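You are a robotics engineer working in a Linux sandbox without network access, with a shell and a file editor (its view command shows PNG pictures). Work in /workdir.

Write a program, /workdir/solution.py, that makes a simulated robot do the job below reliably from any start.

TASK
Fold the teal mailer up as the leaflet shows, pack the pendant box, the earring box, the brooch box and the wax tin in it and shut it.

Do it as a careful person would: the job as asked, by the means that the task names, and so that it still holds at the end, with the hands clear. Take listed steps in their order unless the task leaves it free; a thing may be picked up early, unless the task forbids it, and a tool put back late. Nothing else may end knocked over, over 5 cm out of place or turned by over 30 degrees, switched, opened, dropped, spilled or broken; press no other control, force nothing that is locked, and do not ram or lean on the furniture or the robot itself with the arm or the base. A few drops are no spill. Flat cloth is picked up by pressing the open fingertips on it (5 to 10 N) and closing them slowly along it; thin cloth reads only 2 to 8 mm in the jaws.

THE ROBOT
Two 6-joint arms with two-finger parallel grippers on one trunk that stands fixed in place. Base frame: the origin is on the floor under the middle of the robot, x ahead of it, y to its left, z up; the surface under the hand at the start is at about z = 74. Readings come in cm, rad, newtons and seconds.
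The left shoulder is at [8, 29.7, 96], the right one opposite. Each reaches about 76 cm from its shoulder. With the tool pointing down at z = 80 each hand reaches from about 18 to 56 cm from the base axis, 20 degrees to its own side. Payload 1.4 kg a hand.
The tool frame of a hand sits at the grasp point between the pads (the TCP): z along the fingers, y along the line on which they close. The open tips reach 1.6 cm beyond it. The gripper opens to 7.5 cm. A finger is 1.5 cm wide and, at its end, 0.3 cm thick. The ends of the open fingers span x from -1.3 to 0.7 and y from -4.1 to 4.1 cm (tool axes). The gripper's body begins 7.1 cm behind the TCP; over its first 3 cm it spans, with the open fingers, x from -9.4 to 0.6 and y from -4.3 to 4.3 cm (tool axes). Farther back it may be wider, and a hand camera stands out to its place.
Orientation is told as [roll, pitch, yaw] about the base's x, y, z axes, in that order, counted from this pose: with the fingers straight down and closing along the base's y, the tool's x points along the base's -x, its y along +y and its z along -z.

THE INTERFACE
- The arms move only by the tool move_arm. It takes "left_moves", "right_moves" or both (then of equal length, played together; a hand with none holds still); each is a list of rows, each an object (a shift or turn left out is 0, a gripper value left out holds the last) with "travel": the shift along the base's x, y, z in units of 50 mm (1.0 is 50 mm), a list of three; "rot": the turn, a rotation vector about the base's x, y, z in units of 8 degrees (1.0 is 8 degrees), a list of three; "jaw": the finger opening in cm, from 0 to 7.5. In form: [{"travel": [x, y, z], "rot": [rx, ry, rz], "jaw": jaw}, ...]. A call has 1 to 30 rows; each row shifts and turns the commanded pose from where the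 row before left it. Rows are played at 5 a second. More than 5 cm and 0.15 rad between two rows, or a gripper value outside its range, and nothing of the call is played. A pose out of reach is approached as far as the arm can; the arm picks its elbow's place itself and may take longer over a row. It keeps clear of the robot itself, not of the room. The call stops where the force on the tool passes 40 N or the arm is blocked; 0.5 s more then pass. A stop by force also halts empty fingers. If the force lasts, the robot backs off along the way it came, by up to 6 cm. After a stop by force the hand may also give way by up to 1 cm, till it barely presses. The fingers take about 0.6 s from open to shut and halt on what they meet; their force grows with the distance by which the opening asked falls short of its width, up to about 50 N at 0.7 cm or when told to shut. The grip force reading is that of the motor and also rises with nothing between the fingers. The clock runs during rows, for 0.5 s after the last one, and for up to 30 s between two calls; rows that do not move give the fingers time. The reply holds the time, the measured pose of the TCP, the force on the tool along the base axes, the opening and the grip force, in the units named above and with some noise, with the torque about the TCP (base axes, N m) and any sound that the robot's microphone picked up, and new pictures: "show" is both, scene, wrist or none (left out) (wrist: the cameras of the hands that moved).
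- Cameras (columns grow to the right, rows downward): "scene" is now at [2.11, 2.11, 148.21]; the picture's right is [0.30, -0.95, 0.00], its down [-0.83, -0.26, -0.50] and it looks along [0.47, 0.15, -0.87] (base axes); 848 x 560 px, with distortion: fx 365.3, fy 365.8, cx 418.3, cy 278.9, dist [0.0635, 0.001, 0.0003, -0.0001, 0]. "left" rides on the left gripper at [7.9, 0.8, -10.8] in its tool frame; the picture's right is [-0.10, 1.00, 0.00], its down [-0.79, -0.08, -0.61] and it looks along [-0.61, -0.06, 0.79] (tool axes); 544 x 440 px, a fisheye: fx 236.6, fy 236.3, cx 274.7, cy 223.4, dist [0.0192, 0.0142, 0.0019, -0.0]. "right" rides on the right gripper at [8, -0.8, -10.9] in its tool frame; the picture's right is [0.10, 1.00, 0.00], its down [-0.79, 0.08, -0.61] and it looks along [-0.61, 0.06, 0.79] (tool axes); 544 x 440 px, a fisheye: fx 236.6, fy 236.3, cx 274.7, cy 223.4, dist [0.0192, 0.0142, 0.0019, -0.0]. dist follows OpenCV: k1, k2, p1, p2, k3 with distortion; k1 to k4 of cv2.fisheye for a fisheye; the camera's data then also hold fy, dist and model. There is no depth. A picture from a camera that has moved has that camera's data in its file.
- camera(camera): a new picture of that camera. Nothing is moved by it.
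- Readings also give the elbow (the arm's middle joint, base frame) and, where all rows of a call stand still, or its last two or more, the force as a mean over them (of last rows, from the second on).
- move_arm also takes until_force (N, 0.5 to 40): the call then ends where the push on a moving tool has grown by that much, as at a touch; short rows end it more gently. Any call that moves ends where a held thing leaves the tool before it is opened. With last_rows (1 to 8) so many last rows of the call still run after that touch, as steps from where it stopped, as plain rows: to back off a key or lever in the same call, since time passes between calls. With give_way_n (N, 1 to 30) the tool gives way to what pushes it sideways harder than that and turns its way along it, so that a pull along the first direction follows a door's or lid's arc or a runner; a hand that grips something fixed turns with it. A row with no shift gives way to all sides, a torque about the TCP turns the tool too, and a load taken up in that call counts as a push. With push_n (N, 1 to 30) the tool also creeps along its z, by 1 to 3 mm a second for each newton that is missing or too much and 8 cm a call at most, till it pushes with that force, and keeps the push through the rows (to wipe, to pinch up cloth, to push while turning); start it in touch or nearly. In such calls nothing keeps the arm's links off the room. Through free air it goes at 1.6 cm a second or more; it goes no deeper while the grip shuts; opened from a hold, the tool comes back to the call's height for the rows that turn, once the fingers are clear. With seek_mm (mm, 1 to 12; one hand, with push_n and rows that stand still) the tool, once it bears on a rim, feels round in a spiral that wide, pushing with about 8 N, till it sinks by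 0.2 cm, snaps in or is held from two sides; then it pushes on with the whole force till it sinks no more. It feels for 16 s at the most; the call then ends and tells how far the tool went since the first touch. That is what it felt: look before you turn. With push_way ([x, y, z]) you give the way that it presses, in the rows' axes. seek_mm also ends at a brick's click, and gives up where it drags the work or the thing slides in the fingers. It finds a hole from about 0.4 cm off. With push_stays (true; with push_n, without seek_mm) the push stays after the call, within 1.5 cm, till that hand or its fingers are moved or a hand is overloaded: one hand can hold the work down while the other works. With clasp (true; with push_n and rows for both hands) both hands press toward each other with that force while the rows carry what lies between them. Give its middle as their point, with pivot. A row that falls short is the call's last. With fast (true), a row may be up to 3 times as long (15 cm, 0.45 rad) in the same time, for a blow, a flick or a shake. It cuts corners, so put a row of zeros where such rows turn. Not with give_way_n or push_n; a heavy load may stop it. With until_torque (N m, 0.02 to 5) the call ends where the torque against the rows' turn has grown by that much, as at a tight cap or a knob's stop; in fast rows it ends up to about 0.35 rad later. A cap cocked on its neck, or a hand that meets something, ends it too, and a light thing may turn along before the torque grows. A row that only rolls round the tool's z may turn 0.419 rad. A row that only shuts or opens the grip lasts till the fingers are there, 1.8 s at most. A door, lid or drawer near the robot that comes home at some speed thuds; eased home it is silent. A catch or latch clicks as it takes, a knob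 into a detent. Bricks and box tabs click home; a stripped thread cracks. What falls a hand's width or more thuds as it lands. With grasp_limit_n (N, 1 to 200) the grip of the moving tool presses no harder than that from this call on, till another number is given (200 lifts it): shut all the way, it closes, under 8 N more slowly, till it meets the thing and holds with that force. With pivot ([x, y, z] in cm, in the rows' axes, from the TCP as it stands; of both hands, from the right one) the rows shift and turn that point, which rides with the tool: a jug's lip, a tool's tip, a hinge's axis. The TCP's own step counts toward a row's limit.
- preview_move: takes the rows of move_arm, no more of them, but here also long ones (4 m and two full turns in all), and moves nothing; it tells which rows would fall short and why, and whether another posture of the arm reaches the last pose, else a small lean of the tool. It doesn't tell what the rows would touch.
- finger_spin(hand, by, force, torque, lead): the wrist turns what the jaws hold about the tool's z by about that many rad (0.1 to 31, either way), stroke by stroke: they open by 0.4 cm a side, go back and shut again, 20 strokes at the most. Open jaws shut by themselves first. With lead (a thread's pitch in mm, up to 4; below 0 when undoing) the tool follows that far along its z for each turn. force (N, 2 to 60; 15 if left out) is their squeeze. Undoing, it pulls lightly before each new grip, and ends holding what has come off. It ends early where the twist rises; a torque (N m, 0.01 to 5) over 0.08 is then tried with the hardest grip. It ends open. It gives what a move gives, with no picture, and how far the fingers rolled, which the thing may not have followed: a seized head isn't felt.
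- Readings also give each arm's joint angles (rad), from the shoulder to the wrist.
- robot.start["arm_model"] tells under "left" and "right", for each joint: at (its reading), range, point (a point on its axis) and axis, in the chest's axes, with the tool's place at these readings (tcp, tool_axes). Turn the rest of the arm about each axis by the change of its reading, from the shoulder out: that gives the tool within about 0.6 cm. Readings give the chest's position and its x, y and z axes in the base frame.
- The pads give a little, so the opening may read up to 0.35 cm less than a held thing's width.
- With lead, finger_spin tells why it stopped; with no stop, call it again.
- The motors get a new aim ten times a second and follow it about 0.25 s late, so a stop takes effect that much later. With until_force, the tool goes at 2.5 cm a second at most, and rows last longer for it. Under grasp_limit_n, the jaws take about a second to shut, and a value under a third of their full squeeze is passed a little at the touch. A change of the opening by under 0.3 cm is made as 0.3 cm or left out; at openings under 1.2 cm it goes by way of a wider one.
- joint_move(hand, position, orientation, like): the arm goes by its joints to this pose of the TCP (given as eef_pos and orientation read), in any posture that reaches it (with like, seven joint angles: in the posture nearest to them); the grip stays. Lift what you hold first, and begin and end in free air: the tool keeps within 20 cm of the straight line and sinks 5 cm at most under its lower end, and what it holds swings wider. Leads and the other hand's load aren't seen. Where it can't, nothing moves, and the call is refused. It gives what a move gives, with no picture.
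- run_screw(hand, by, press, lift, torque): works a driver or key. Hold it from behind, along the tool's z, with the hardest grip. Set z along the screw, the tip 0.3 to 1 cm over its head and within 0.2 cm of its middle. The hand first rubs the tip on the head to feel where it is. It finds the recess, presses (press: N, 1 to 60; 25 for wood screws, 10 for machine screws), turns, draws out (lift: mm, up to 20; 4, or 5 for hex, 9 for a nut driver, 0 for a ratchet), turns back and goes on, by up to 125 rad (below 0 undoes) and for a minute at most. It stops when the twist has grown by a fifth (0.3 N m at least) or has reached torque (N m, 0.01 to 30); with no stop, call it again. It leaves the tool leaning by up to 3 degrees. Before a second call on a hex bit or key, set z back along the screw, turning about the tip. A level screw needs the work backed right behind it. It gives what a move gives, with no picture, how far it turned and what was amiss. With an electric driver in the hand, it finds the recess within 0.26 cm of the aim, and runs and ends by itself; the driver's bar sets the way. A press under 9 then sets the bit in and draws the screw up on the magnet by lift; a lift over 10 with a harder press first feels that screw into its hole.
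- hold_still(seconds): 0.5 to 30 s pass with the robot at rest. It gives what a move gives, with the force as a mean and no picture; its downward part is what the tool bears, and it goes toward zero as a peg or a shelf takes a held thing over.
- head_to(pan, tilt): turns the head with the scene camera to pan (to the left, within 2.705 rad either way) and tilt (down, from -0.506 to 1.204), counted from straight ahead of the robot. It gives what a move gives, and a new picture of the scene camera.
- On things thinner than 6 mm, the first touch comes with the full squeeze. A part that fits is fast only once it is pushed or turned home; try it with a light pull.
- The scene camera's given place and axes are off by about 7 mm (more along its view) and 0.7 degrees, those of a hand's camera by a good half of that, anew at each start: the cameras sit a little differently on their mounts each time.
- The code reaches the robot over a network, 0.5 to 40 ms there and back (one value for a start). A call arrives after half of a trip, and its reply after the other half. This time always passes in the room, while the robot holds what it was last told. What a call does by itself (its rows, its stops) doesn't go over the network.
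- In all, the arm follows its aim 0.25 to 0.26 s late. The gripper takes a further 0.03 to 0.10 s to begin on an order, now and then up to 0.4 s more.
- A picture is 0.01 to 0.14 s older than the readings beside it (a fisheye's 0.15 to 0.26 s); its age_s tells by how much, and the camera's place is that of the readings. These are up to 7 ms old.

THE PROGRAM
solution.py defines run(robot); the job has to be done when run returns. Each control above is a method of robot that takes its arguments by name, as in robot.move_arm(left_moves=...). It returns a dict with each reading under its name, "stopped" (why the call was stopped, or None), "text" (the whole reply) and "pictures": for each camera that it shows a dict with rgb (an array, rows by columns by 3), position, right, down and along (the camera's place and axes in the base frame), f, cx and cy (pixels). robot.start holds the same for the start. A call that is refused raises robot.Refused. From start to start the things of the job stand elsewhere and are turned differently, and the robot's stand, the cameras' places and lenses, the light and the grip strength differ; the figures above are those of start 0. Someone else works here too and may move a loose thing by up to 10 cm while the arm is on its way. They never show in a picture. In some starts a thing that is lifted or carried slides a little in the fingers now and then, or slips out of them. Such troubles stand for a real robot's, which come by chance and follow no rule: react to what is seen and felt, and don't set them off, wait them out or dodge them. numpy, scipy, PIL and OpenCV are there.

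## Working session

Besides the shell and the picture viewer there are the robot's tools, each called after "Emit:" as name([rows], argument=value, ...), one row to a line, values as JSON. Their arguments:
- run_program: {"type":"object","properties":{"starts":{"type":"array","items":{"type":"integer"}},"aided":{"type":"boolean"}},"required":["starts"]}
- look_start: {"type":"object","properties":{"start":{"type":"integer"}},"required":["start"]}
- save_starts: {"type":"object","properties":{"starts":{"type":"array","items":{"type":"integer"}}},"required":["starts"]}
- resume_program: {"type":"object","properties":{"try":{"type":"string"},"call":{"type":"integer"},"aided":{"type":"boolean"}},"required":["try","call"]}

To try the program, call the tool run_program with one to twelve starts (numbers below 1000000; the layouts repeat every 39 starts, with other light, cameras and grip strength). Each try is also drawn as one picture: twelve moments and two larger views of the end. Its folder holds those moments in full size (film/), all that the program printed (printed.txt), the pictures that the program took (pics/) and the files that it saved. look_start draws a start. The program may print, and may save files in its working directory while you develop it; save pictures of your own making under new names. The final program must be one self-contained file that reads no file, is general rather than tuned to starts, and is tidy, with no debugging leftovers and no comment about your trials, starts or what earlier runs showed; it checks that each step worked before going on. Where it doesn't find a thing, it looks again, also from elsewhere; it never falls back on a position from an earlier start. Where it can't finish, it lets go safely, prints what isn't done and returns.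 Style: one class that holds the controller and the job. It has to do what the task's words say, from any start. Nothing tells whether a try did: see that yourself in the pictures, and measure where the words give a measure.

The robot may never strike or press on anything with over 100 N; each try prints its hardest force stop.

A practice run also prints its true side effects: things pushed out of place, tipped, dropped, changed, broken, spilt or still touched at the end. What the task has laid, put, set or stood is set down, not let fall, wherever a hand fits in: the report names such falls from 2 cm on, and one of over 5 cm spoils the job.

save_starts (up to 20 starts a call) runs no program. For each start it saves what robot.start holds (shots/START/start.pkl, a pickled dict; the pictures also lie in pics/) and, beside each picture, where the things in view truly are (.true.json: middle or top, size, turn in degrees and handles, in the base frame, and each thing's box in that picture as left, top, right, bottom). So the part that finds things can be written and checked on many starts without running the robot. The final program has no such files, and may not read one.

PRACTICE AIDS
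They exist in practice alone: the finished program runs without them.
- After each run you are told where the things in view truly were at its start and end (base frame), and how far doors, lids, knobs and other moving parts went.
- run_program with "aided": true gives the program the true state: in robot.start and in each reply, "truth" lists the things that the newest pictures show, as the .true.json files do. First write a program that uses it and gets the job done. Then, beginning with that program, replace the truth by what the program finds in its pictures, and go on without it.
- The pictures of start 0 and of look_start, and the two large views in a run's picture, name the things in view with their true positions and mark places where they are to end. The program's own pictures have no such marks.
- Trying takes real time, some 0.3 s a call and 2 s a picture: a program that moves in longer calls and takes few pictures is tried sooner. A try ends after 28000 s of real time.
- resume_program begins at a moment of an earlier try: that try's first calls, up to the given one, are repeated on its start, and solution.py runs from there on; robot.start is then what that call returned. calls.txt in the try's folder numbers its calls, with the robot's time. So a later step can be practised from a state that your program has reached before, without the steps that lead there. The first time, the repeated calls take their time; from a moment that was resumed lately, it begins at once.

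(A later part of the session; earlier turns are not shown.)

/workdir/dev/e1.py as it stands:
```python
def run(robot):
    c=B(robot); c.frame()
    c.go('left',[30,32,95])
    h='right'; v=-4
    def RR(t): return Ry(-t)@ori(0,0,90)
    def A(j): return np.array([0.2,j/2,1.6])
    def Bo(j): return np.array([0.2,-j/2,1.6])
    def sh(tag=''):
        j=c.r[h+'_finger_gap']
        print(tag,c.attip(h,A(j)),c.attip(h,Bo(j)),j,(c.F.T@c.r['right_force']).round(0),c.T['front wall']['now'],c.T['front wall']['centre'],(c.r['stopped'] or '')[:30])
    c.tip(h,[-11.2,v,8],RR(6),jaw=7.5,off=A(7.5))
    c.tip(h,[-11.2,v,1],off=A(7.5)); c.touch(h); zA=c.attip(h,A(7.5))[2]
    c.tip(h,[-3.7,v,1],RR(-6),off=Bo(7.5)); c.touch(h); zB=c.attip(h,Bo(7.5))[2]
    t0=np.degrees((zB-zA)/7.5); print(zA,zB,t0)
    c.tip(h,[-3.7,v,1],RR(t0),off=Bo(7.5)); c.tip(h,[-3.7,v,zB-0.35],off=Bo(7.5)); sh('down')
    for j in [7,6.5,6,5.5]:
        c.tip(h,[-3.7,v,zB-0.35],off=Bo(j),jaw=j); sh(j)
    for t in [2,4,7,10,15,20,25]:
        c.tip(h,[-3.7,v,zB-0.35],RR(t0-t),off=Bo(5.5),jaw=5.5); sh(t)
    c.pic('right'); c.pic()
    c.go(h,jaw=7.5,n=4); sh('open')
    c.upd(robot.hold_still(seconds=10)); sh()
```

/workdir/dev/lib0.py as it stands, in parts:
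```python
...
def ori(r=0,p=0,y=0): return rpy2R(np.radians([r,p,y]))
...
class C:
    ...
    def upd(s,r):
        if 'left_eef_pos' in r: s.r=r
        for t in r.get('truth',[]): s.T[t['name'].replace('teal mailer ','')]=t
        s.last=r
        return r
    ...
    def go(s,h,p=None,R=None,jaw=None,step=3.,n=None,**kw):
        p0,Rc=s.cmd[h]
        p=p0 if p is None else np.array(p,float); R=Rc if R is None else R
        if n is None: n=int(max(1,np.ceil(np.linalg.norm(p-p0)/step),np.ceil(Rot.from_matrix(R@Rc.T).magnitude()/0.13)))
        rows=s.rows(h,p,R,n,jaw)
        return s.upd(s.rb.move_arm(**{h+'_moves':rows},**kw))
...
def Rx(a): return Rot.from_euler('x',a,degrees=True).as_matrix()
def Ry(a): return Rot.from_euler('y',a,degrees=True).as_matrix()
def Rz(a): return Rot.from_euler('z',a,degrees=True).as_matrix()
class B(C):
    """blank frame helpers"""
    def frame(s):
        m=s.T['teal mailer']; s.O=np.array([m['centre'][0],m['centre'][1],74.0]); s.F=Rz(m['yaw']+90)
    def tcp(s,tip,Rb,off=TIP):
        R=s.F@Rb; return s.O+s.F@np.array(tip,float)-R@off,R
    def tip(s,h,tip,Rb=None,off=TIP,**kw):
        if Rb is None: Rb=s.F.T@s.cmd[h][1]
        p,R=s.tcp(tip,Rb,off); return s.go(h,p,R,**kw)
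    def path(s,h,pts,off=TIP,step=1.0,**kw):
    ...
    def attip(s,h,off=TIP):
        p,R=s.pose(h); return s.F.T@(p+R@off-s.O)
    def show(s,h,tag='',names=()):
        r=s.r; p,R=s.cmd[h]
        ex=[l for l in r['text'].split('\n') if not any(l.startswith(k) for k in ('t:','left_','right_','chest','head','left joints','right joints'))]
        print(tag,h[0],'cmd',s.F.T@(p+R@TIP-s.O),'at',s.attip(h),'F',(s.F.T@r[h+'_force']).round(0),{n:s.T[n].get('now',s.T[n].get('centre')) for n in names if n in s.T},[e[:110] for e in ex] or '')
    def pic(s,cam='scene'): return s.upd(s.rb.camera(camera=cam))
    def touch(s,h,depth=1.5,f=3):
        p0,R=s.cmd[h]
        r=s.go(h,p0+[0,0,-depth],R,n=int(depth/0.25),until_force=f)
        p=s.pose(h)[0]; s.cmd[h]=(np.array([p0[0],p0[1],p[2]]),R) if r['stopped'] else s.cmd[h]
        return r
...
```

```bash
cd /workdir && python3 - <<'EOF'
s=open('dev/e1.py').read()
s=s.replace("c.touch(h); zA=","c.tip(h,[-11.2,v,-0.2],off=A(7.5),n=3); sh('A'); zA=").replace("c.touch(h); zB=","c.tip(h,[-3.7,v,-0.0],off=Bo(7.5),n=3); sh('B'); zB=")
s=s.replace("t0=np.degrees((zB-zA)/7.5)","t0=np.degrees((zB-zA)/7.5)+0.3").replace("zB-0.35","zB-0.4")
open('dev/e1.py','w').write(s)
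EOF
cat dev/lib0.py dev/e1.py > solution.py
```

```text
(no output)
```

Emit:
run_program(starts=[33], aided=true)

```text
start 33: the program ran to its end; ended at 33 s after 23 calls; force stops 0; side effects: mailer is still touched; picture: runs/011_start33/film.png
truly, at the start (base frame, cm): teal mailer middle [42.1, 2.7, 74.1], turned -84.0 degrees; pendant box middle [45.8, 27.1, 74.9], turned -30.0 degrees; teal mailer inside top [42.5, 2.7, 74.3], turned -84.0 degrees; earring box middle [59.0, -16.9, 74.9], turned -66.0 degrees; brooch box middle [55.1, -24.2, 74.9], turned 57.0 degrees; wax tin middle [47.3, 19.7, 74.8], turned -55.0 degrees; teal mailer right front ear middle [35.5, -8.7, 74.1], turned to -0.0 degrees (shut 90.0, open 0.0); teal mailer right outer wall middle [43.2, -8.8, 74.1], turned to -0.0 degrees (shut 90.0, open 0.0); teal mailer front wall middle [34.4, 1.9, 74.1], turned to 0.0 degrees (shut 90.0, open 0.0); teal mailer right wall top middle [43.5, -11.7, 74.1], turned to -0.0 degrees (shut 90.0, open 0.0); teal mailer right inner wall middle [43.8, -14.6, 74.1], turned to -0.0 degrees (shut 90.0, open 0.0); teal mailer right back ear middle [50.8, -7.2, 74.1], turned to 0.0 degrees (shut 90.0, open 0.0); teal mailer left front ear middle [33.5, 12.6, 74.1], turned to -0.0 degrees (shut 90.0, open 0.0); teal mailer back wall middle [49.9, 3.4, 74.1], turned to -0.0 degrees (shut 90.0, open 0.0); teal mailer left outer wall middle [41.0, 14.1, 74.1], turned to -0.0 degrees (shut 90.0, open 0.0); teal mailer right lid wing middle [58.5, -5.4, 74.1], turned to 0.0 degrees (shut 90.0, open 0.0)
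truly, at the end (base frame, cm): teal mailer middle [43.0, 2.7, 74.1], turned -84.0 degrees; pendant box middle [45.8, 27.1, 74.9], turned -30.0 degrees; teal mailer inside top [43.4, 2.8, 74.3], turned -84.0 degrees; earring box middle [59.0, -16.9, 74.9], turned -66.0 degrees; brooch box middle [55.1, -24.2, 74.9], turned 57.0 degrees; wax tin middle [47.7, 19.8, 74.8], turned -55.0 degrees; teal mailer front wall middle [35.2, 1.9, 74.2], turned to 1.3 degrees (shut 90.0, open 0.0); teal mailer right front ear middle [36.5, -8.8, 74.2], turned to 0.0 degrees (shut 90.0, open 0.0); teal mailer right outer wall middle [44.2, -8.7, 74.2], turned to 0.3 degrees (shut 90.0, open 0.0); teal mailer right wall top middle [44.6, -11.7, 74.2], turned to -0.0 degrees (shut 90.0, open 0.0); teal mailer left front ear middle [34.2, 12.5, 74.2], turned to -0.0 degrees (shut 90.0, open 0.0); teal mailer right inner wall middle [44.9, -14.6, 74.2], turned to -0.0 degrees (shut 90.0, open 0.0); teal mailer back wall middle [50.7, 3.6, 74.2], turned to -0.0 degrees (shut 90.0, open 0.0); teal mailer right back ear middle [51.8, -7.1, 74.2], turned to 0.0 degrees (shut 90.0, open 0.0); teal mailer left outer wall middle [41.7, 14.1, 74.2], turned to 0.1 degrees (shut 90.0, open 0.0); teal mailer left wall top middle [41.4, 17.1, 74.2], turned to 0.0 degrees (shut 90.0, open 0.0)
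truly, parts that move: teal mailer right front ear turns from 90 (shut) to 0 (open) degrees: -0 at the start, -0 to -0 on the way, 0 at the end; teal mailer right outer wall turns from 90 (shut) to 0 (open) degrees: -0 at the start, -0 to 0.3 on the way, 0.3 at the end; teal mailer front wall turns from 90 (shut) to 0 (open) degrees: 0 at the start, 0 to 1.9 on the way, 1.3 at the end; teal mailer right wall top turns from 90 (shut) to 0 (open) degrees: -0 at the start, -0 to -0 on the way, -0 at the end; teal mailer right inner wall turns from 90 (shut) to 0 (open) degrees: -0 at the start, -0 to -0 on the way, -0 at the end; teal mailer right back ear turns from 90 (shut) to 0 (open) degrees: 0 at the start, 0 to 0 on the way, 0 at the end; teal mailer left front ear turns from 90 (shut) to 0 (open) degrees: -0 at the start, -0 to -0 on the way, -0 at the end; teal mailer back wall turns from 90 (shut) to 0 (open) degrees: -0 at the start, -0 to -0 on the way, -0 at the end
A [-11.18  -4.02   0.12] [-3.72 -4.07  0.89] 7.5 [-1.  0.  6.] 0.0 [34.4, 1.9, 74.1] 
B [-11.01  -4.     1.06] [-3.56 -4.    0.28] 7.49 [-1.  0.  3.] 0.0 [34.4, 1.9, 74.1] 
0.12271328003131997 0.27578501649409753 1.4693819282741263
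down [-11.18  -3.97   0.13] [-3.68 -3.94  0.31] 7.5 [-2. -3.  8.] 0.0 [34.4, 1.9, 74.2] 
7 [-10.94  -4.08   0.12] [-3.94 -4.07  0.22] 7.0 [-2. -1.  8.] 0.0 [34.4, 1.9, 74.2] 
6.5 [-10.69  -4.12   0.15] [-4.21 -4.13  0.18] 6.48 [-5. -1.  5.] 0.0 [34.4, 1.9, 74.2] 
6 [-10.19  -4.16   0.15] [-4.19 -4.2   0.19] 6.0 [-4. -0.  4.] 0.2 [34.7, 1.9, 74.2] 
5.5 [-9.73 -4.21  0.15] [-4.23 -4.24  0.2 ] 5.5 [-4. -1.  7.] 0.4 [35.1, 1.9, 74.2] 
2 [-9.68 -4.2   0.36] [-4.18 -4.22  0.23] 5.5 [-3. -0.  6.] 1.9 [35.2, 1.9, 74.2] 
4 [-9.64 -4.18  0.57] [-4.15 -4.21  0.26] 5.5 [-3. -1.  5.] 1.4 [35.2, 1.9, 74.2] 
7 [-9.63 -4.17  0.9 ] [-4.18 -4.22  0.31] 5.48 [-3.  0.  6.] 1.3 [35.2, 1.9, 74.2] 
10 [-9.59 -4.17  1.23] [-4.18 -4.21  0.35] 5.48 [-4.  0.  5.] 1.3 [35.2, 1.9, 74.2] 
15 [-9.54 -4.17  1.76] [-4.23 -4.22  0.39] 5.48 [-4. -1.  8.] 1.3 [35.2, 1.9, 74.2] 
20 [-9.39 -4.15  2.35] [-4.23 -4.21  0.52] 5.47 [1. 3. 8.] 1.3 [35.2, 1.9, 74.2] 
25 [-9.29 -4.16  2.89] [-4.32 -4.23  0.61] 5.47 [-4. -1.  7.] 1.3 [35.2, 1.9, 74.2] 
open [-10.95  -4.17   4.03] [-4.26 -4.34  0.7 ] 7.47 [2. 3. 5.] 1.3 [35.2, 1.9, 74.2] 
 [-10.95  -4.18   4.03] [-4.26 -4.35  0.7 ] 7.48 [1. 2. 4.] 1.3 [35.2, 1.9, 74.2]
```

```bash
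cd /workdir && cat > dev/e1.py <<'EOF'
def run(robot):
    c=B(robot); c.frame()
    c.go('left',[30,32,95])
    h='right'; v=-4
    def RR(t): return Ry(-t)@ori(0,0,90)
    def A(j): return np.array([0.2,j/2,1.6])
    def Bo(j): return np.array([0.2,-j/2,1.6])
    def sh(tag=''):
        j=c.r[h+'_finger_gap']
        print(tag,c.attip(h,A(j)),c.attip(h,Bo(j)),j,c.r[h+'_gripper_force'],(c.F.T@c.r['right_force']).round(0),c.T['front wall']['now'],c.T['front wall']['centre'],(c.r['stopped'] or '')[:30])
    t0=0.9;zB=0.275
    c.tip(h,[-3.5,v,8],RR(t0),jaw=7.5,off=Bo(7.5))
    c.tip(h,[-3.5,v,1],RR(t0),off=Bo(7.5)); c.tip(h,[-3.5,v,zB-0.8],off=Bo(7.5)); sh('down')
    c.tip(h,[-3.5,v,zB-0.8],off=Bo(7),jaw=6.2,n=6,grasp_limit_n=8); sh('sq')
    c.tip(h,[-3.5,v,zB-0.8],RR(t0-8),off=Bo(6.9),jaw=6.0,n=3); sh('8')
    c.tip(h,[-3.5,v,zB-0.8],RR(t0-16),off=Bo(6.7),jaw=5.8,n=3); sh('16')
    c.tip(h,[-3.5,v,zB-0.8],RR(t0-24),off=Bo(6.4),jaw=5.4,n=3); sh('24')
    c.pic('right'); c.pic()
    c.go(h,jaw=7.5,n=4); sh('open')
    c.upd(robot.hold_still(seconds=10)); sh()
EOF
cat dev/lib0.py dev/e1.py > solution.py
```

```text
(no output)
```

Emit:
run_program(starts=[33], aided=true)

```text
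start 33: the program ran to its end; ended at 25 s after 12 calls; force stops 0; side effects: mailer is still touched; picture: runs/012_start33/film.png
truly, at the start (base frame, cm): teal mailer middle [42.1, 2.7, 74.1], turned -84.0 degrees; pendant box middle [45.8, 27.1, 74.9], turned -30.0 degrees; teal mailer inside top [42.5, 2.7, 74.3], turned -84.0 degrees; earring box middle [59.0, -16.9, 74.9], turned -66.0 degrees; brooch box middle [55.1, -24.2, 74.9], turned 57.0 degrees; wax tin middle [47.3, 19.7, 74.8], turned -55.0 degrees; teal mailer right front ear middle [35.5, -8.7, 74.1], turned to -0.0 degrees (shut 90.0, open 0.0); teal mailer right outer wall middle [43.2, -8.8, 74.1], turned to -0.0 degrees (shut 90.0, open 0.0); teal mailer front wall middle [34.4, 1.9, 74.1], turned to 0.0 degrees (shut 90.0, open 0.0); teal mailer right wall top middle [43.5, -11.7, 74.1], turned to -0.0 degrees (shut 90.0, open 0.0); teal mailer right inner wall middle [43.8, -14.6, 74.1], turned to -0.0 degrees (shut 90.0, open 0.0); teal mailer right back ear middle [50.8, -7.2, 74.1], turned to 0.0 degrees (shut 90.0, open 0.0); teal mailer left front ear middle [33.5, 12.6, 74.1], turned to -0.0 degrees (shut 90.0, open 0.0); teal mailer back wall middle [49.9, 3.4, 74.1], turned to -0.0 degrees (shut 90.0, open 0.0); teal mailer left outer wall middle [41.0, 14.1, 74.1], turned to -0.0 degrees (shut 90.0, open 0.0); teal mailer right lid wing middle [58.5, -5.4, 74.1], turned to 0.0 degrees (shut 90.0, open 0.0)
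truly, at the end (base frame, cm): teal mailer middle [42.1, 2.6, 74.1], turned -84.0 degrees; pendant box middle [45.8, 27.1, 74.9], turned -30.0 degrees; teal mailer inside top [42.5, 2.6, 74.3], turned -84.0 degrees; earring box middle [59.0, -16.9, 74.9], turned -66.0 degrees; brooch box middle [55.1, -24.2, 74.9], turned 57.0 degrees; wax tin middle [47.3, 19.7, 74.8], turned -55.0 degrees; teal mailer front wall middle [34.4, 1.8, 74.2], turned to 1.5 degrees (shut 90.0, open 0.0); teal mailer right front ear middle [35.6, -8.9, 74.2], turned to 0.0 degrees (shut 90.0, open 0.0); teal mailer right outer wall middle [43.3, -8.9, 74.2], turned to 0.2 degrees (shut 90.0, open 0.0); teal mailer right wall top middle [43.6, -11.8, 74.2], turned to 0.0 degrees (shut 90.0, open 0.0); teal mailer left front ear middle [33.4, 12.5, 74.2], turned to 0.0 degrees (shut 90.0, open 0.0); teal mailer back wall middle [49.9, 3.4, 74.2], turned to 0.0 degrees (shut 90.0, open 0.0); teal mailer right inner wall middle [43.9, -14.7, 74.2], turned to 0.0 degrees (shut 90.0, open 0.0); teal mailer right back ear middle [50.8, -7.3, 74.2], turned to 0.0 degrees (shut 90.0, open 0.0); teal mailer left outer wall middle [40.9, 14.0, 74.2], turned to 0.1 degrees (shut 90.0, open 0.0); teal mailer left wall top middle [40.6, 17.0, 74.2], turned to -0.0 degrees (shut 90.0, open 0.0)
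truly, parts that move: teal mailer right front ear turns from 90 (shut) to 0 (open) degrees: -0 at the start, -0 to -0 on the way, 0 at the end; teal mailer right outer wall turns from 90 (shut) to 0 (open) degrees: -0 at the start, -0 to 0.2 on the way, 0.2 at the end; teal mailer front wall turns from 90 (shut) to 0 (open) degrees: 0 at the start, 0 to 10.1 on the way, 1.5 at the end; teal mailer right wall top turns from 90 (shut) to 0 (open) degrees: -0 at the start, -0 to -0 on the way, 0 at the end; teal mailer right inner wall turns from 90 (shut) to 0 (open) degrees: -0 at the start, -0 to -0 on the way, 0 at the end; teal mailer right back ear turns from 90 (shut) to 0 (open) degrees: 0 at the start, 0 to 0 on the way, 0 at the end; teal mailer left front ear turns from 90 (shut) to 0 (open) degrees: -0 at the start, -0 to -0 on the way, 0 at the end; teal mailer back wall turns from 90 (shut) to 0 (open) degrees: -0 at the start, -0 to 0.1 on the way, 0 at the end
down [-11.    -4.04   0.07] [-3.51 -4.05  0.16] 7.49 0.1 [-0.  1. 12.] 0.0 [34.4, 1.9, 74.1] 
sq [-10.56  -4.23   0.08] [-4.41 -4.3   0.09] 6.15 9.1 [-5. -0. 13.] 0.4 [34.3, 1.9, 74.2] 
8 [-10.47  -4.2    1.08] [-4.41 -4.26  0.22] 6.12 6.8 [-5.  0.  9.] 10.1 [34.4, 1.9, 74.6] 
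16 [-10.21  -4.19   2.06] [-4.48 -4.26  0.39] 5.97 0.0 [-4. -1. 10.] 1.5 [34.3, 1.9, 74.2] 
24 [-9.51 -4.18  2.78] [-4.69 -4.26  0.58] 5.3 0.1 [-4. -2.  7.] 1.5 [34.2, 1.9, 74.2] 
open [-11.2   -4.22   3.95] [-4.48 -4.41  0.68] 7.48 0.0 [1. 3. 4.] 1.5 [34.4, 1.8, 74.2] 
 [-11.19  -4.23   3.95] [-4.47 -4.42  0.68] 7.48 0.0 [-1.  0.  4.] 1.5 [34.4, 1.8, 74.2]
```

```bash
cd /workdir && cat > dev/e1.py <<'EOF'
def run(robot):
    c=B(robot); c.frame()
    h='right'; u=2.5
    off=np.array([0.2,-3.75,1.6])
    def sh(tag=''):
        print(tag,c.attip(h,off),(c.F.T@c.r['right_force']).round(0),[c.T[n]['now'] for n in('right outer wall','right wall top','right inner wall')],c.T['teal mailer']['centre'],(c.r['stopped'] or '')[:30])
    c.tip('left',[u,4,12],Rx(-15)@ori(0,0,-20),jaw=0)
    c.tip('left',[u,4,1]); c.tip('left',[u,4,-0.6]); c.show('left')
    R=Rx(5)@ori()
    c.tip(h,[u,-21,8],R,jaw=7.5,off=off)
    c.tip(h,[u,-21,1],off=off); c.tip(h,[u,-21,-0.3],off=off,n=3); sh('down'); z0=c.attip(h,off)[2]
    c.tip(h,[u,-21,z0+0.02],off=off); sh()
    c.tip(h,[u,-18.3,z0+0.02],off=off,n=4); sh('push')
    c.pic('scene')
    for a in [10,20,30,45,60]:
        r=9.4
        c.tip(h,[u,-8.85-r*np.cos(np.radians(a)),z0+r*np.sin(np.radians(a))],Rx(5+a*0.7)@ori(),off=off,step=0.8); sh(a)
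    c.pic('right'); c.pic()
    c.tip(h,[u,-21,8],off=off); sh('away')
    c.upd(robot.hold_still(seconds=10)); sh()
EOF
cat dev/lib0.py dev/e1.py > solution.py
```

```text
(no output)
```

Emit:
run_program(starts=[33], aided=true)

```text
start 33: the program ran to its end; ended at 30 s after 18 calls; force stops 0; side effects: mailer is still touched; picture: runs/013_start33/film.png
truly, at the start (base frame, cm): teal mailer middle [42.1, 2.7, 74.1], turned -84.0 degrees; pendant box middle [45.8, 27.1, 74.9], turned -30.0 degrees; teal mailer inside top [42.5, 2.7, 74.3], turned -84.0 degrees; earring box middle [59.0, -16.9, 74.9], turned -66.0 degrees; brooch box middle [55.1, -24.2, 74.9], turned 57.0 degrees; wax tin middle [47.3, 19.7, 74.8], turned -55.0 degrees; teal mailer right front ear middle [35.5, -8.7, 74.1], turned to -0.0 degrees (shut 90.0, open 0.0); teal mailer right outer wall middle [43.2, -8.8, 74.1], turned to -0.0 degrees (shut 90.0, open 0.0); teal mailer front wall middle [34.4, 1.9, 74.1], turned to 0.0 degrees (shut 90.0, open 0.0); teal mailer right wall top middle [43.5, -11.7, 74.1], turned to -0.0 degrees (shut 90.0, open 0.0); teal mailer right inner wall middle [43.8, -14.6, 74.1], turned to -0.0 degrees (shut 90.0, open 0.0); teal mailer right back ear middle [50.8, -7.2, 74.1], turned to 0.0 degrees (shut 90.0, open 0.0); teal mailer left front ear middle [33.5, 12.6, 74.1], turned to -0.0 degrees (shut 90.0, open 0.0); teal mailer back wall middle [49.9, 3.4, 74.1], turned to -0.0 degrees (shut 90.0, open 0.0); teal mailer left outer wall middle [41.0, 14.1, 74.1], turned to -0.0 degrees (shut 90.0, open 0.0); teal mailer right lid wing middle [58.5, -5.4, 74.1], turned to 0.0 degrees (shut 90.0, open 0.0)
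truly, at the end (base frame, cm): teal mailer middle [42.1, 2.7, 74.1], turned -84.0 degrees; pendant box middle [45.8, 27.1, 74.9], turned -30.0 degrees; teal mailer inside top [42.5, 2.7, 74.3], turned -84.0 degrees; earring box middle [59.0, -16.9, 74.9], turned -66.0 degrees; brooch box middle [55.1, -24.2, 74.9], turned 57.0 degrees; wax tin middle [47.3, 19.7, 74.8], turned -55.0 degrees; teal mailer back wall middle [49.9, 3.4, 74.1], turned to 0.0 degrees (shut 90.0, open 0.0); teal mailer left outer wall middle [41.0, 14.1, 74.1], turned to 0.0 degrees (shut 90.0, open 0.0); teal mailer left back ear middle [48.7, 14.1, 74.2], turned to 0.0 degrees (shut 90.0, open 0.0); teal mailer left wall top middle [40.7, 17.1, 74.2], turned to -0.0 degrees (shut 90.0, open 0.0); teal mailer front wall middle [34.4, 1.9, 74.2], turned to 0.0 degrees (shut 90.0, open 0.0); teal mailer right inner wall middle [43.8, -14.6, 74.4], turned to 1.0 degrees (shut 90.0, open 0.0); teal mailer left front ear middle [33.4, 12.6, 74.2], turned to 0.0 degrees (shut 90.0, open 0.0); teal mailer right wall top middle [43.5, -11.7, 74.2], turned to 1.2 degrees (shut 90.0, open 0.0); teal mailer left inner wall middle [40.4, 20.0, 74.2], turned to -0.0 degrees (shut 90.0, open 0.0); teal mailer lid middle [57.5, 4.2, 74.2], turned to -0.0 degrees (shut 90.0, open 0.0)
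truly, parts that move: teal mailer right front ear turns from 90 (shut) to 0 (open) degrees: -0 at the start, -0 to -0 on the way, -0 at the end; teal mailer right outer wall turns from 90 (shut) to 0 (open) degrees: -0 at the start, -0 to 0.7 on the way, 0.7 at the end; teal mailer front wall turns from 90 (shut) to 0 (open) degrees: 0 at the start, 0 to 0 on the way, 0 at the end; teal mailer right wall top turns from 90 (shut) to 0 (open) degrees: -0 at the start, -0 to 1.2 on the way, 1.2 at the end; teal mailer right inner wall turns from 90 (shut) to 0 (open) degrees: -0 at the start, -0 to 1 on the way, 1 at the end; teal mailer right back ear turns from 90 (shut) to 0 (open) degrees: 0 at the start, 0 to 0 on the way, 0 at the end; teal mailer left front ear turns from 90 (shut) to 0 (open) degrees: -0 at the start, -0 to -0 on the way, 0 at the end; teal mailer back wall turns from 90 (shut) to 0 (open) degrees: -0 at the start, -0 to -0 on the way, 0 at the end
 l cmd [ 2.5  4.  -0.6] at [2.45 3.98 0.25] F [-0.  2. 12.] {} 
down [  2.56 -21.06  -0.04] [-2. -0.  4.] [0.0, -0.0, -0.0] [42.1, 2.7, 74.1] 
 [  2.62 -21.03   0.07] [ 0. -1. -1.] [0.0, -0.0, -0.0] [42.1, 2.7, 74.1] 
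push [  2.57 -19.66   0.28] [-2. -5. -0.] [0.7, 0.2, 0.1] [42.1, 2.7, 74.1] 
10 [  2.44 -18.08   1.56] [ 3.  1. -1.] [0.7, 1.2, 1.0] [42.1, 2.7, 74.1] 
20 [  2.45 -17.71   3.12] [ 1.  1. -0.] [0.7, 1.2, 1.0] [42.1, 2.7, 74.1] 
30 [  2.45 -17.05   4.64] [-1.  1. -1.] [0.7, 1.2, 1.0] [42.1, 2.7, 74.1] 
45 [  2.52 -15.47   6.58] [ 2. -0. -1.] [0.7, 1.2, 1.0] [42.1, 2.7, 74.1] 
60 [  2.47 -13.54   8.04] [ 3.  0. -0.] [0.7, 1.2, 1.0] [42.1, 2.7, 74.1] 
away [  2.51 -21.04   8.13] [-0.  1. -0.] [0.7, 1.2, 1.0] [42.1, 2.7, 74.1] 
 [  2.54 -21.03   8.12] [-1.  0.  0.] [0.7, 1.2, 1.0] [42.1, 2.7, 74.1]
```

```bash
cd /workdir && cat > dev/e1.py <<'EOF'
def run(robot):
    c=B(robot); c.frame()
    h='right'; u=2.5
    off=np.array([0.2,-3.75,1.6])
    def sh(tag=''):
        print(tag,c.attip(h,off),(c.F.T@c.r['right_force']).round(0),[c.T[n]['now'] for n in('right outer wall','right wall top','right inner wall')],c.T['teal mailer']['centre'],(c.r['stopped'] or '')[:30])
    c.tip('left',[u,4,12],Rx(-15)@ori(0,0,-20),jaw=0)
    c.tip('left',[u,4,1]); c.tip('left',[u,4,-0.6]); c.show('left')
    R=Rx(5)@ori()
    c.tip(h,[u,-21,8],R,jaw=7.5,off=off)
    c.tip(h,[u,-21,1],off=off); c.tip(h,[u,-21,-0.3],off=off,n=3); z0=c.attip(h,off)[2]
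    c.tip(h,[u,-21,z0+0.02],off=off)
    c.tip(h,[u,-18.3,z0+0.02],off=off,n=4); sh('push')
    c.tip(h,[u,-18.3,1.5],off=off,n=2); sh('up')
    c.pic('scene')
    R=Rx(40)@ori()
    c.tip(h,[u,-21,1.5],R,off=off); c.tip(h,[u,-21,-0.3],off=off,n=3); sh('down'); z0=c.attip(h,off)[2]
    c.tip(h,[u,-21,z0+0.05],off=off)
    c.tip(h,[u,-18.8,z0+0.05],off=off,n=4); sh('push')
    for a in [10,20,30,45,60]:
        r=9.4
        c.tip(h,[u,-8.85-r*np.cos(np.radians(a)),z0+r*np.sin(np.radians(a))],off=off,step=0.8); sh(a)
    c.pic('right'); c.pic()
    c.tip(h,[u,-21,4],off=off); sh('away')
    c.upd(robot.hold_still(seconds=10)); sh(); c.pic()
EOF
cat dev/lib0.py dev/e1.py > solution.py
```

```text
(no output)
```

Emit:
run_program(starts=[33], aided=true)

```text
start 33: the program ran to its end; ended at 36 s after 24 calls; force stops 0; side effects: mailer is still touched; picture: runs/014_start33/film.png
truly, at the start (base frame, cm): teal mailer middle [42.1, 2.7, 74.1], turned -84.0 degrees; pendant box middle [45.8, 27.1, 74.9], turned -30.0 degrees; teal mailer inside top [42.5, 2.7, 74.3], turned -84.0 degrees; earring box middle [59.0, -16.9, 74.9], turned -66.0 degrees; brooch box middle [55.1, -24.2, 74.9], turned 57.0 degrees; wax tin middle [47.3, 19.7, 74.8], turned -55.0 degrees; teal mailer right front ear middle [35.5, -8.7, 74.1], turned to -0.0 degrees (shut 90.0, open 0.0); teal mailer right outer wall middle [43.2, -8.8, 74.1], turned to -0.0 degrees (shut 90.0, open 0.0); teal mailer front wall middle [34.4, 1.9, 74.1], turned to 0.0 degrees (shut 90.0, open 0.0); teal mailer right wall top middle [43.5, -11.7, 74.1], turned to -0.0 degrees (shut 90.0, open 0.0); teal mailer right inner wall middle [43.8, -14.6, 74.1], turned to -0.0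 degrees (shut 90.0, open 0.0); teal mailer right back ear middle [50.8, -7.2, 74.1], turned to 0.0 degrees (shut 90.0, open 0.0); teal mailer left front ear middle [33.5, 12.6, 74.1], turned to -0.0 degrees (shut 90.0, open 0.0); teal mailer back wall middle [49.9, 3.4, 74.1], turned to -0.0 degrees (shut 90.0, open 0.0); teal mailer left outer wall middle [41.0, 14.1, 74.1], turned to -0.0 degrees (shut 90.0, open 0.0); teal mailer right lid wing middle [58.5, -5.4, 74.1], turned to 0.0 degrees (shut 90.0, open 0.0)
truly, at the end (base frame, cm): teal mailer middle [42.1, 2.7, 74.1], turned -84.0 degrees; pendant box middle [45.8, 27.1, 74.9], turned -30.0 degrees; teal mailer inside top [42.5, 2.7, 74.3], turned -84.0 degrees; earring box middle [59.0, -16.9, 74.9], turned -66.0 degrees; brooch box middle [55.1, -24.2, 74.9], turned 57.0 degrees; wax tin middle [47.3, 19.7, 74.8], turned -55.0 degrees; teal mailer right inner wall middle [43.7, -14.0, 77.3], turned to 1.2 degrees (shut 90.0, open 0.0); teal mailer back wall middle [49.9, 3.4, 74.1], turned to 0.0 degrees (shut 90.0, open 0.0); teal mailer left outer wall middle [41.0, 14.1, 74.1], turned to 0.0 degrees (shut 90.0, open 0.0); teal mailer right wall top middle [43.5, -11.4, 76.2], turned to 1.2 degrees (shut 90.0, open 0.0); teal mailer left back ear middle [48.7, 14.1, 74.2], turned to 0.0 degrees (shut 90.0, open 0.0); teal mailer right outer wall middle [43.2, -8.6, 75.1], turned to 20.7 degrees (shut 90.0, open 0.0); teal mailer left wall top middle [40.7, 17.1, 74.2], turned to -0.0 degrees (shut 90.0, open 0.0); teal mailer front wall middle [34.4, 1.9, 74.2], turned to 0.0 degrees (shut 90.0, open 0.0); teal mailer right back ear middle [50.8, -7.3, 74.2], turned to 0.0 degrees (shut 90.0, open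 0.0); teal mailer left front ear middle [33.4, 12.6, 74.2], turned to 0.0 degrees (shut 90.0, open 0.0)
truly, parts that move: teal mailer right front ear turns from 90 (shut) to 0 (open) degrees: -0 at the start, -0 to -0 on the way, -0 at the end; teal mailer right outer wall turns from 90 (shut) to 0 (open) degrees: -0 at the start, -0 to 49.9 on the way, 20.7 at the end; teal mailer front wall turns from 90 (shut) to 0 (open) degrees: 0 at the start, 0 to 0 on the way, 0 at the end; teal mailer right wall top turns from 90 (shut) to 0 (open) degrees: -0 at the start, -0 to 10.8 on the way, 1.2 at the end; teal mailer right inner wall turns from 90 (shut) to 0 (open) degrees: -0 at the start, -0 to 9.6 on the way, 1.2 at the end; teal mailer right back ear turns from 90 (shut) to 0 (open) degrees: 0 at the start, 0 to 0 on the way, 0 at the end; teal mailer left front ear turns from 90 (shut) to 0 (open) degrees: -0 at the start, -0 to -0 on the way, 0 at the end; teal mailer back wall turns from 90 (shut) to 0 (open) degrees: -0 at the start, -0 to -0 on the way, 0 at the end
 l cmd [ 2.5  4.  -0.6] at [2.46 3.99 0.25] F [-3.  3. 12.] {} 
push [  2.56 -19.65   0.29] [ 2. -4.  0.] [0.7, 0.2, 0.1] [42.1, 2.7, 74.1] 
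up [  2.51 -18.63   1.5 ] [-0. -0.  0.] [0.4, 1.1, 1.2] [42.1, 2.7, 74.1] 
down [  2.55 -20.91   0.3 ] [-2. -0.  6.] [0.4, 1.1, 1.2] [42.1, 2.7, 74.1] 
push [  2.56 -19.53   0.39] [ 3. -5.  4.] [0.7, 1.1, 1.2] [42.1, 2.7, 74.1] 
10 [  2.58 -19.28   1.44] [ 2. -6.  0.] [4.2, 3.9, 3.5] [42.1, 2.7, 74.1] 
20 [  2.53 -18.65   3.04] [-0. -2.  0.] [10.3, 8.1, 7.6] [42.1, 2.7, 74.1] 
30 [  2.53 -17.79   4.52] [ 0. -2. -1.] [17.6, 10.8, 9.6] [42.1, 2.7, 74.1] 
45 [  2.55 -16.09   6.58] [-1. -2. -1.] [33.1, 10.0, 8.9] [42.1, 2.7, 74.1] 
60 [  2.59 -14.04   8.15] [ 3. -2. -1.] [49.8, 8.5, 7.3] [42.1, 2.7, 74.1] 
away [  2.77 -21.16   4.04] [-0. -1. -0.] [20.7, 1.2, 1.2] [42.1, 2.7, 74.1] 
 [  2.72 -21.16   4.  ] [-1.  0.  0.] [20.7, 1.2, 1.2] [42.1, 2.7, 74.1]
```

```bash
cd /workdir && cat > dev/e1.py <<'EOF'
def run(robot):
    c=B(robot); c.pic(); c.O=np.array([42.1,2.7,74]); c.F=Rz(6)
    h='right'; u=2.5
    c.cmd['left']=c.tcp([u,4,-0.6],Rx(-15)@ori(0,0,-20))
    def sh(tag=''):
        print(tag,c.attip(h),(c.F.T@c.r['right_force']).round(0),[c.T[n]['now'] for n in('right outer wall','right wall top','right inner wall')],c.T['teal mailer']['centre'],(c.r['stopped'] or '')[:30])
    c.tip('left',[0,7.5,2],Rx(-25)@ori(0,0,-20)); c.tip('left',[0,7.5,-0.5])
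    def P(r,a): return [0,-8.85-r*np.cos(np.radians(a)),r*np.sin(np.radians(a))]
    c.tip(h,[0,-24,2],Rx(50)@ori(),jaw=0,n=5); c.go(h,n=3)
    c.path(h,[(P(9,10),Rx(50)@ori()),(P(9,30),Rx(50)@ori()),(P(8,50),Rx(50)@ori()),(P(6,60),Rx(50)@ori())]); sh('60')
    c.path(h,[(P(6,30),Rx(50)@ori()),(P(10,20),Rx(50)@ori())]); sh('rest')
    c.path(h,[(P(6,40),Rx(50)@ori()),(P(4.3,60),Rx(50)@ori())])
    for a in [85,100,115,130,145,160]:
        c.path(h,[(P(4.3,b),Rx(50-max(0,b-90)*0.5)@ori()) for b in range(60,a+1,5)][::2]+[(P(4.3,a),Rx(50-max(0,a-90)*0.5)@ori())],step=1.5); sh(a)
        c.path(h,[(P(4.3,b),Rx(50-max(0,b-90)*0.5)@ori()) for b in range(a,59,-15)]+[(P(6,35),Rx(50)@ori())],step=1.5); sh('  rest')
    c.upd(robot.hold_still(seconds=20)); sh(); c.pic()
EOF
cat dev/lib0.py dev/e1.py > solution.py
```

```text
(no output)
```

Emit:
resume_program(try="014_start33", call=24, aided=true)

```text
start 33: the program ran to its end; ended at 98 s after 22 calls; force stops 0; side effects: mailer is still touched; picture: runs/015_start33/film.png
truly, at the start (base frame, cm): teal mailer middle [42.1, 2.7, 74.1], turned -84.0 degrees; pendant box middle [45.8, 27.1, 74.9], turned -30.0 degrees; teal mailer inside top [42.5, 2.7, 74.3], turned -84.0 degrees; earring box middle [59.0, -16.9, 74.9], turned -66.0 degrees; brooch box middle [55.1, -24.2, 74.9], turned 57.0 degrees; wax tin middle [47.3, 19.7, 74.8], turned -55.0 degrees; teal mailer right front ear middle [35.5, -8.7, 74.1], turned to -0.0 degrees (shut 90.0, open 0.0); teal mailer right outer wall middle [43.2, -8.8, 74.1], turned to -0.0 degrees (shut 90.0, open 0.0); teal mailer front wall middle [34.4, 1.9, 74.1], turned to 0.0 degrees (shut 90.0, open 0.0); teal mailer right wall top middle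 [43.5, -11.7, 74.1], turned to -0.0 degrees (shut 90.0, open 0.0); teal mailer right inner wall middle [43.8, -14.6, 74.1], turned to -0.0 degrees (shut 90.0, open 0.0); teal mailer right back ear middle [50.8, -7.2, 74.1], turned to 0.0 degrees (shut 90.0, open 0.0); teal mailer left front ear middle [33.5, 12.6, 74.1], turned to -0.0 degrees (shut 90.0, open 0.0); teal mailer back wall middle [49.9, 3.4, 74.1], turned to -0.0 degrees (shut 90.0, open 0.0); teal mailer left outer wall middle [41.0, 14.1, 74.1], turned to -0.0 degrees (shut 90.0, open 0.0); teal mailer right lid wing middle [58.5, -5.4, 74.1], turned to 0.0 degrees (shut 90.0, open 0.0)
truly, at the end (base frame, cm): teal mailer middle [41.9, 2.6, 74.1], turned -84.0 degrees; pendant box middle [45.8, 27.1, 74.9], turned -30.0 degrees; teal mailer inside top [42.3, 2.6, 74.3], turned -84.0 degrees; earring box middle [59.0, -16.9, 74.9], turned -66.0 degrees; brooch box middle [55.1, -24.2, 74.9], turned 57.0 degrees; wax tin middle [47.3, 19.7, 74.8], turned -55.0 degrees; teal mailer left outer wall middle [40.8, 14.0, 74.2], turned to 0.1 degrees (shut 90.0, open 0.0); teal mailer right wall top middle [42.9, -7.4, 79.7], turned to 1.2 degrees (shut 90.0, open 0.0); teal mailer right outer wall middle [42.8, -6.8, 76.8], turned to 78.2 degrees (shut 90.0, open 0.0); teal mailer right inner wall middle [42.9, -7.8, 82.5], turned to 1.2 degrees (shut 90.0, open 0.0); teal mailer left wall top middle [40.5, 17.0, 74.2], turned to -0.0 degrees (shut 90.0, open 0.0); teal mailer left back ear middle [48.5, 14.0, 74.2], turned to 0.1 degrees (shut 90.0, open 0.0); teal mailer left front ear middle [33.2, 12.5, 74.2], turned to 0.1 degrees (shut 90.0, open 0.0); teal mailer left inner wall middle [40.2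, 19.9, 74.2], turned to -0.0 degrees (shut 90.0, open 0.0); teal mailer right back ear middle [50.6, -7.3, 74.2], turned to 0.0 degrees (shut 90.0, open 0.0); teal mailer right front ear middle [35.3, -8.9, 74.2], turned to 0.0 degrees (shut 90.0, open 0.0)
truly, parts that move: teal mailer right front ear turns from 90 (shut) to 0 (open) degrees: -0 at the start, -0 to -0 on the way, 0 at the end; teal mailer right outer wall turns from 90 (shut) to 0 (open) degrees: -0 at the start, -0 to 141.7 on the way, 78.2 at the end; teal mailer front wall turns from 90 (shut) to 0 (open) degrees: 0 at the start, 0 to 0 on the way, 0 at the end; teal mailer right wall top turns from 90 (shut) to 0 (open) degrees: -0 at the start, -0 to 10.8 on the way, 1.2 at the end; teal mailer right inner wall turns from 90 (shut) to 0 (open) degrees: -0 at the start, -0 to 9.6 on the way, 1.2 at the end; teal mailer right back ear turns from 90 (shut) to 0 (open) degrees: 0 at the start, 0 to 0 on the way, 0 at the end; teal mailer left front ear turns from 90 (shut) to 0 (open) degrees: -0 at the start, -0 to 0.1 on the way, 0.1 at the end; teal mailer back wall turns from 90 (shut) to 0 (open) degrees: -0 at the start, -0 to -0 on the way, 0 at the end
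60 [ -0.26 -12.1    5.31] [ 2. -4.  1.] [56.8, 2.4, 1.5] [41.9, 2.7, 74.1] 
rest [ -0.21 -18.17   3.51] [-3.  1.  0.] [25.0, 1.4, 1.4] [41.9, 2.7, 74.1] 
85 [-0.2  -9.48  4.07] [ 1. -3.  0.] [82.2, 1.3, 1.4] [41.9, 2.7, 74.1] 
  rest [ -0.17 -13.84   3.49] [-2.  1.  0.] [45.1, 1.3, 1.3] [41.9, 2.7, 74.1] 
100 [-0.23 -8.28  4.03] [ 0. -2.  0.] [100.5, 1.2, 1.3] [41.9, 2.7, 74.1] 
  rest [ -0.21 -13.73   3.51] [-2.  1.  0.] [48.5, 1.2, 1.3] [41.9, 2.7, 74.1] 
115 [-0.15 -7.35  3.84] [ 5. -1. -0.] [115.6, 1.3, 1.3] [41.9, 2.7, 74.1] 
  rest [ -0.15 -13.81   3.51] [-2.  1.  1.] [57.1, 1.3, 1.3] [41.9, 2.7, 74.1] 
130 [-0.2  -6.53  3.42] [-3. -3.  1.] [129.0, 1.2, 1.2] [41.9, 2.7, 74.1] 
  rest [ -0.14 -13.77   3.61] [-2.  0.  1.] [65.0, 1.2, 1.2] [41.9, 2.7, 74.1] 
145 [-0.31 -5.85  2.86] [-1. -5.  5.] [140.2, 1.2, 1.2] [41.9, 2.7, 74.1] 
  rest [ -0.31 -13.78   3.65] [-2.  1.  1.] [72.6, 1.2, 1.2] [41.9, 2.7, 74.1] 
160 [-0.43 -5.8   2.6 ] [ 3. -8. 17.] [141.7, 1.2, 1.2] [41.9, 2.6, 74.1] 
  rest [ -0.3  -13.71   3.57] [-1.  0. -0.] [78.2, 1.2, 1.2] [41.9, 2.6, 74.1] 
 [ -0.28 -13.71   3.56] [0. 0. 1.] [78.2, 1.2, 1.2] [41.9, 2.6, 74.1]
```

```bash
cd /workdir
tail -3 runs/015_start33/calls.txt; cat > dev/e1.py <<'EOF'
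def run(robot):
    c=B(robot); c.pic(); c.O=np.array([42.1,2.7,74]); c.F=Rz(6)
    h='right'; u=2.5
    c.cmd['left']=c.tcp([u,4,-0.6],Rx(-15)@ori(0,0,-20))
    def sh(tag=''):
        print(tag,c.attip(h),(c.F.T@c.r['right_force']).round(0),[c.T[n]['now'] for n in('right outer wall','right wall top','right inner wall')],(c.r['stopped'] or '')[:30])
    c.tip('left',[0,7.5,2],Rx(-25)@ori(0,0,-20)); c.tip('left',[0,7.5,-0.5])
    def P(r,a): return [0,-8.85-r*np.cos(np.radians(a)),r*np.sin(np.radians(a))]
    c.tip(h,[0,-24,2],Rx(50)@ori(),jaw=0,n=5); c.go(h,n=3)
    c.path(h,[(P(9,10),Rx(50)@ori()),(P(9,30),Rx(50)@ori()),(P(8,50),Rx(50)@ori()),(P(4.3,60),Rx(50)@ori())])
    for a,t in [(115,0),(115,0),(115,5),(115,25),(138,0),(138,3),(138,10),(138,25),(160,0),(160,10)]:
        c.path(h,[(P(4.3,b),Rx(50-max(0,b-90)*0.5)@ori()) for b in range(60,a+1,5)][::2]+[(P(4.3,a),Rx(50-max(0,a-90)*0.5)@ori())],step=1.5)
        if t: c.upd(robot.hold_still(seconds=t))
        sh((a,t))
        c.path(h,[(P(4.3,b),Rx(50-max(0,b-90)*0.5)@ori()) for b in range(a,59,-15)]+[(P(6,30),Rx(50)@ori())],step=1.5); sh('  rest')
    c.upd(robot.hold_still(seconds=30));c.upd(robot.hold_still(seconds=30)); sh('60s')
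    c.tip(h,[0,-18,14],ori()); c.tip(h,[0,-6,14]); c.tip(h,[0,-6,9]); 
    for a in (60,40,20):
        c.path(h,[(P(9,b),ori()) for b in range(100,a-1,-10)],step=2); sh(('back',a))
        c.path(h,[(P(9,b),ori()) for b in range(a,101,10)],step=2); sh('  rest')
EOF
cat dev/lib0.py dev/e1.py > solution.py
```

```text
44 77.1 s move_arm
45 97.7 s hold_still
46 97.7 s camera
```

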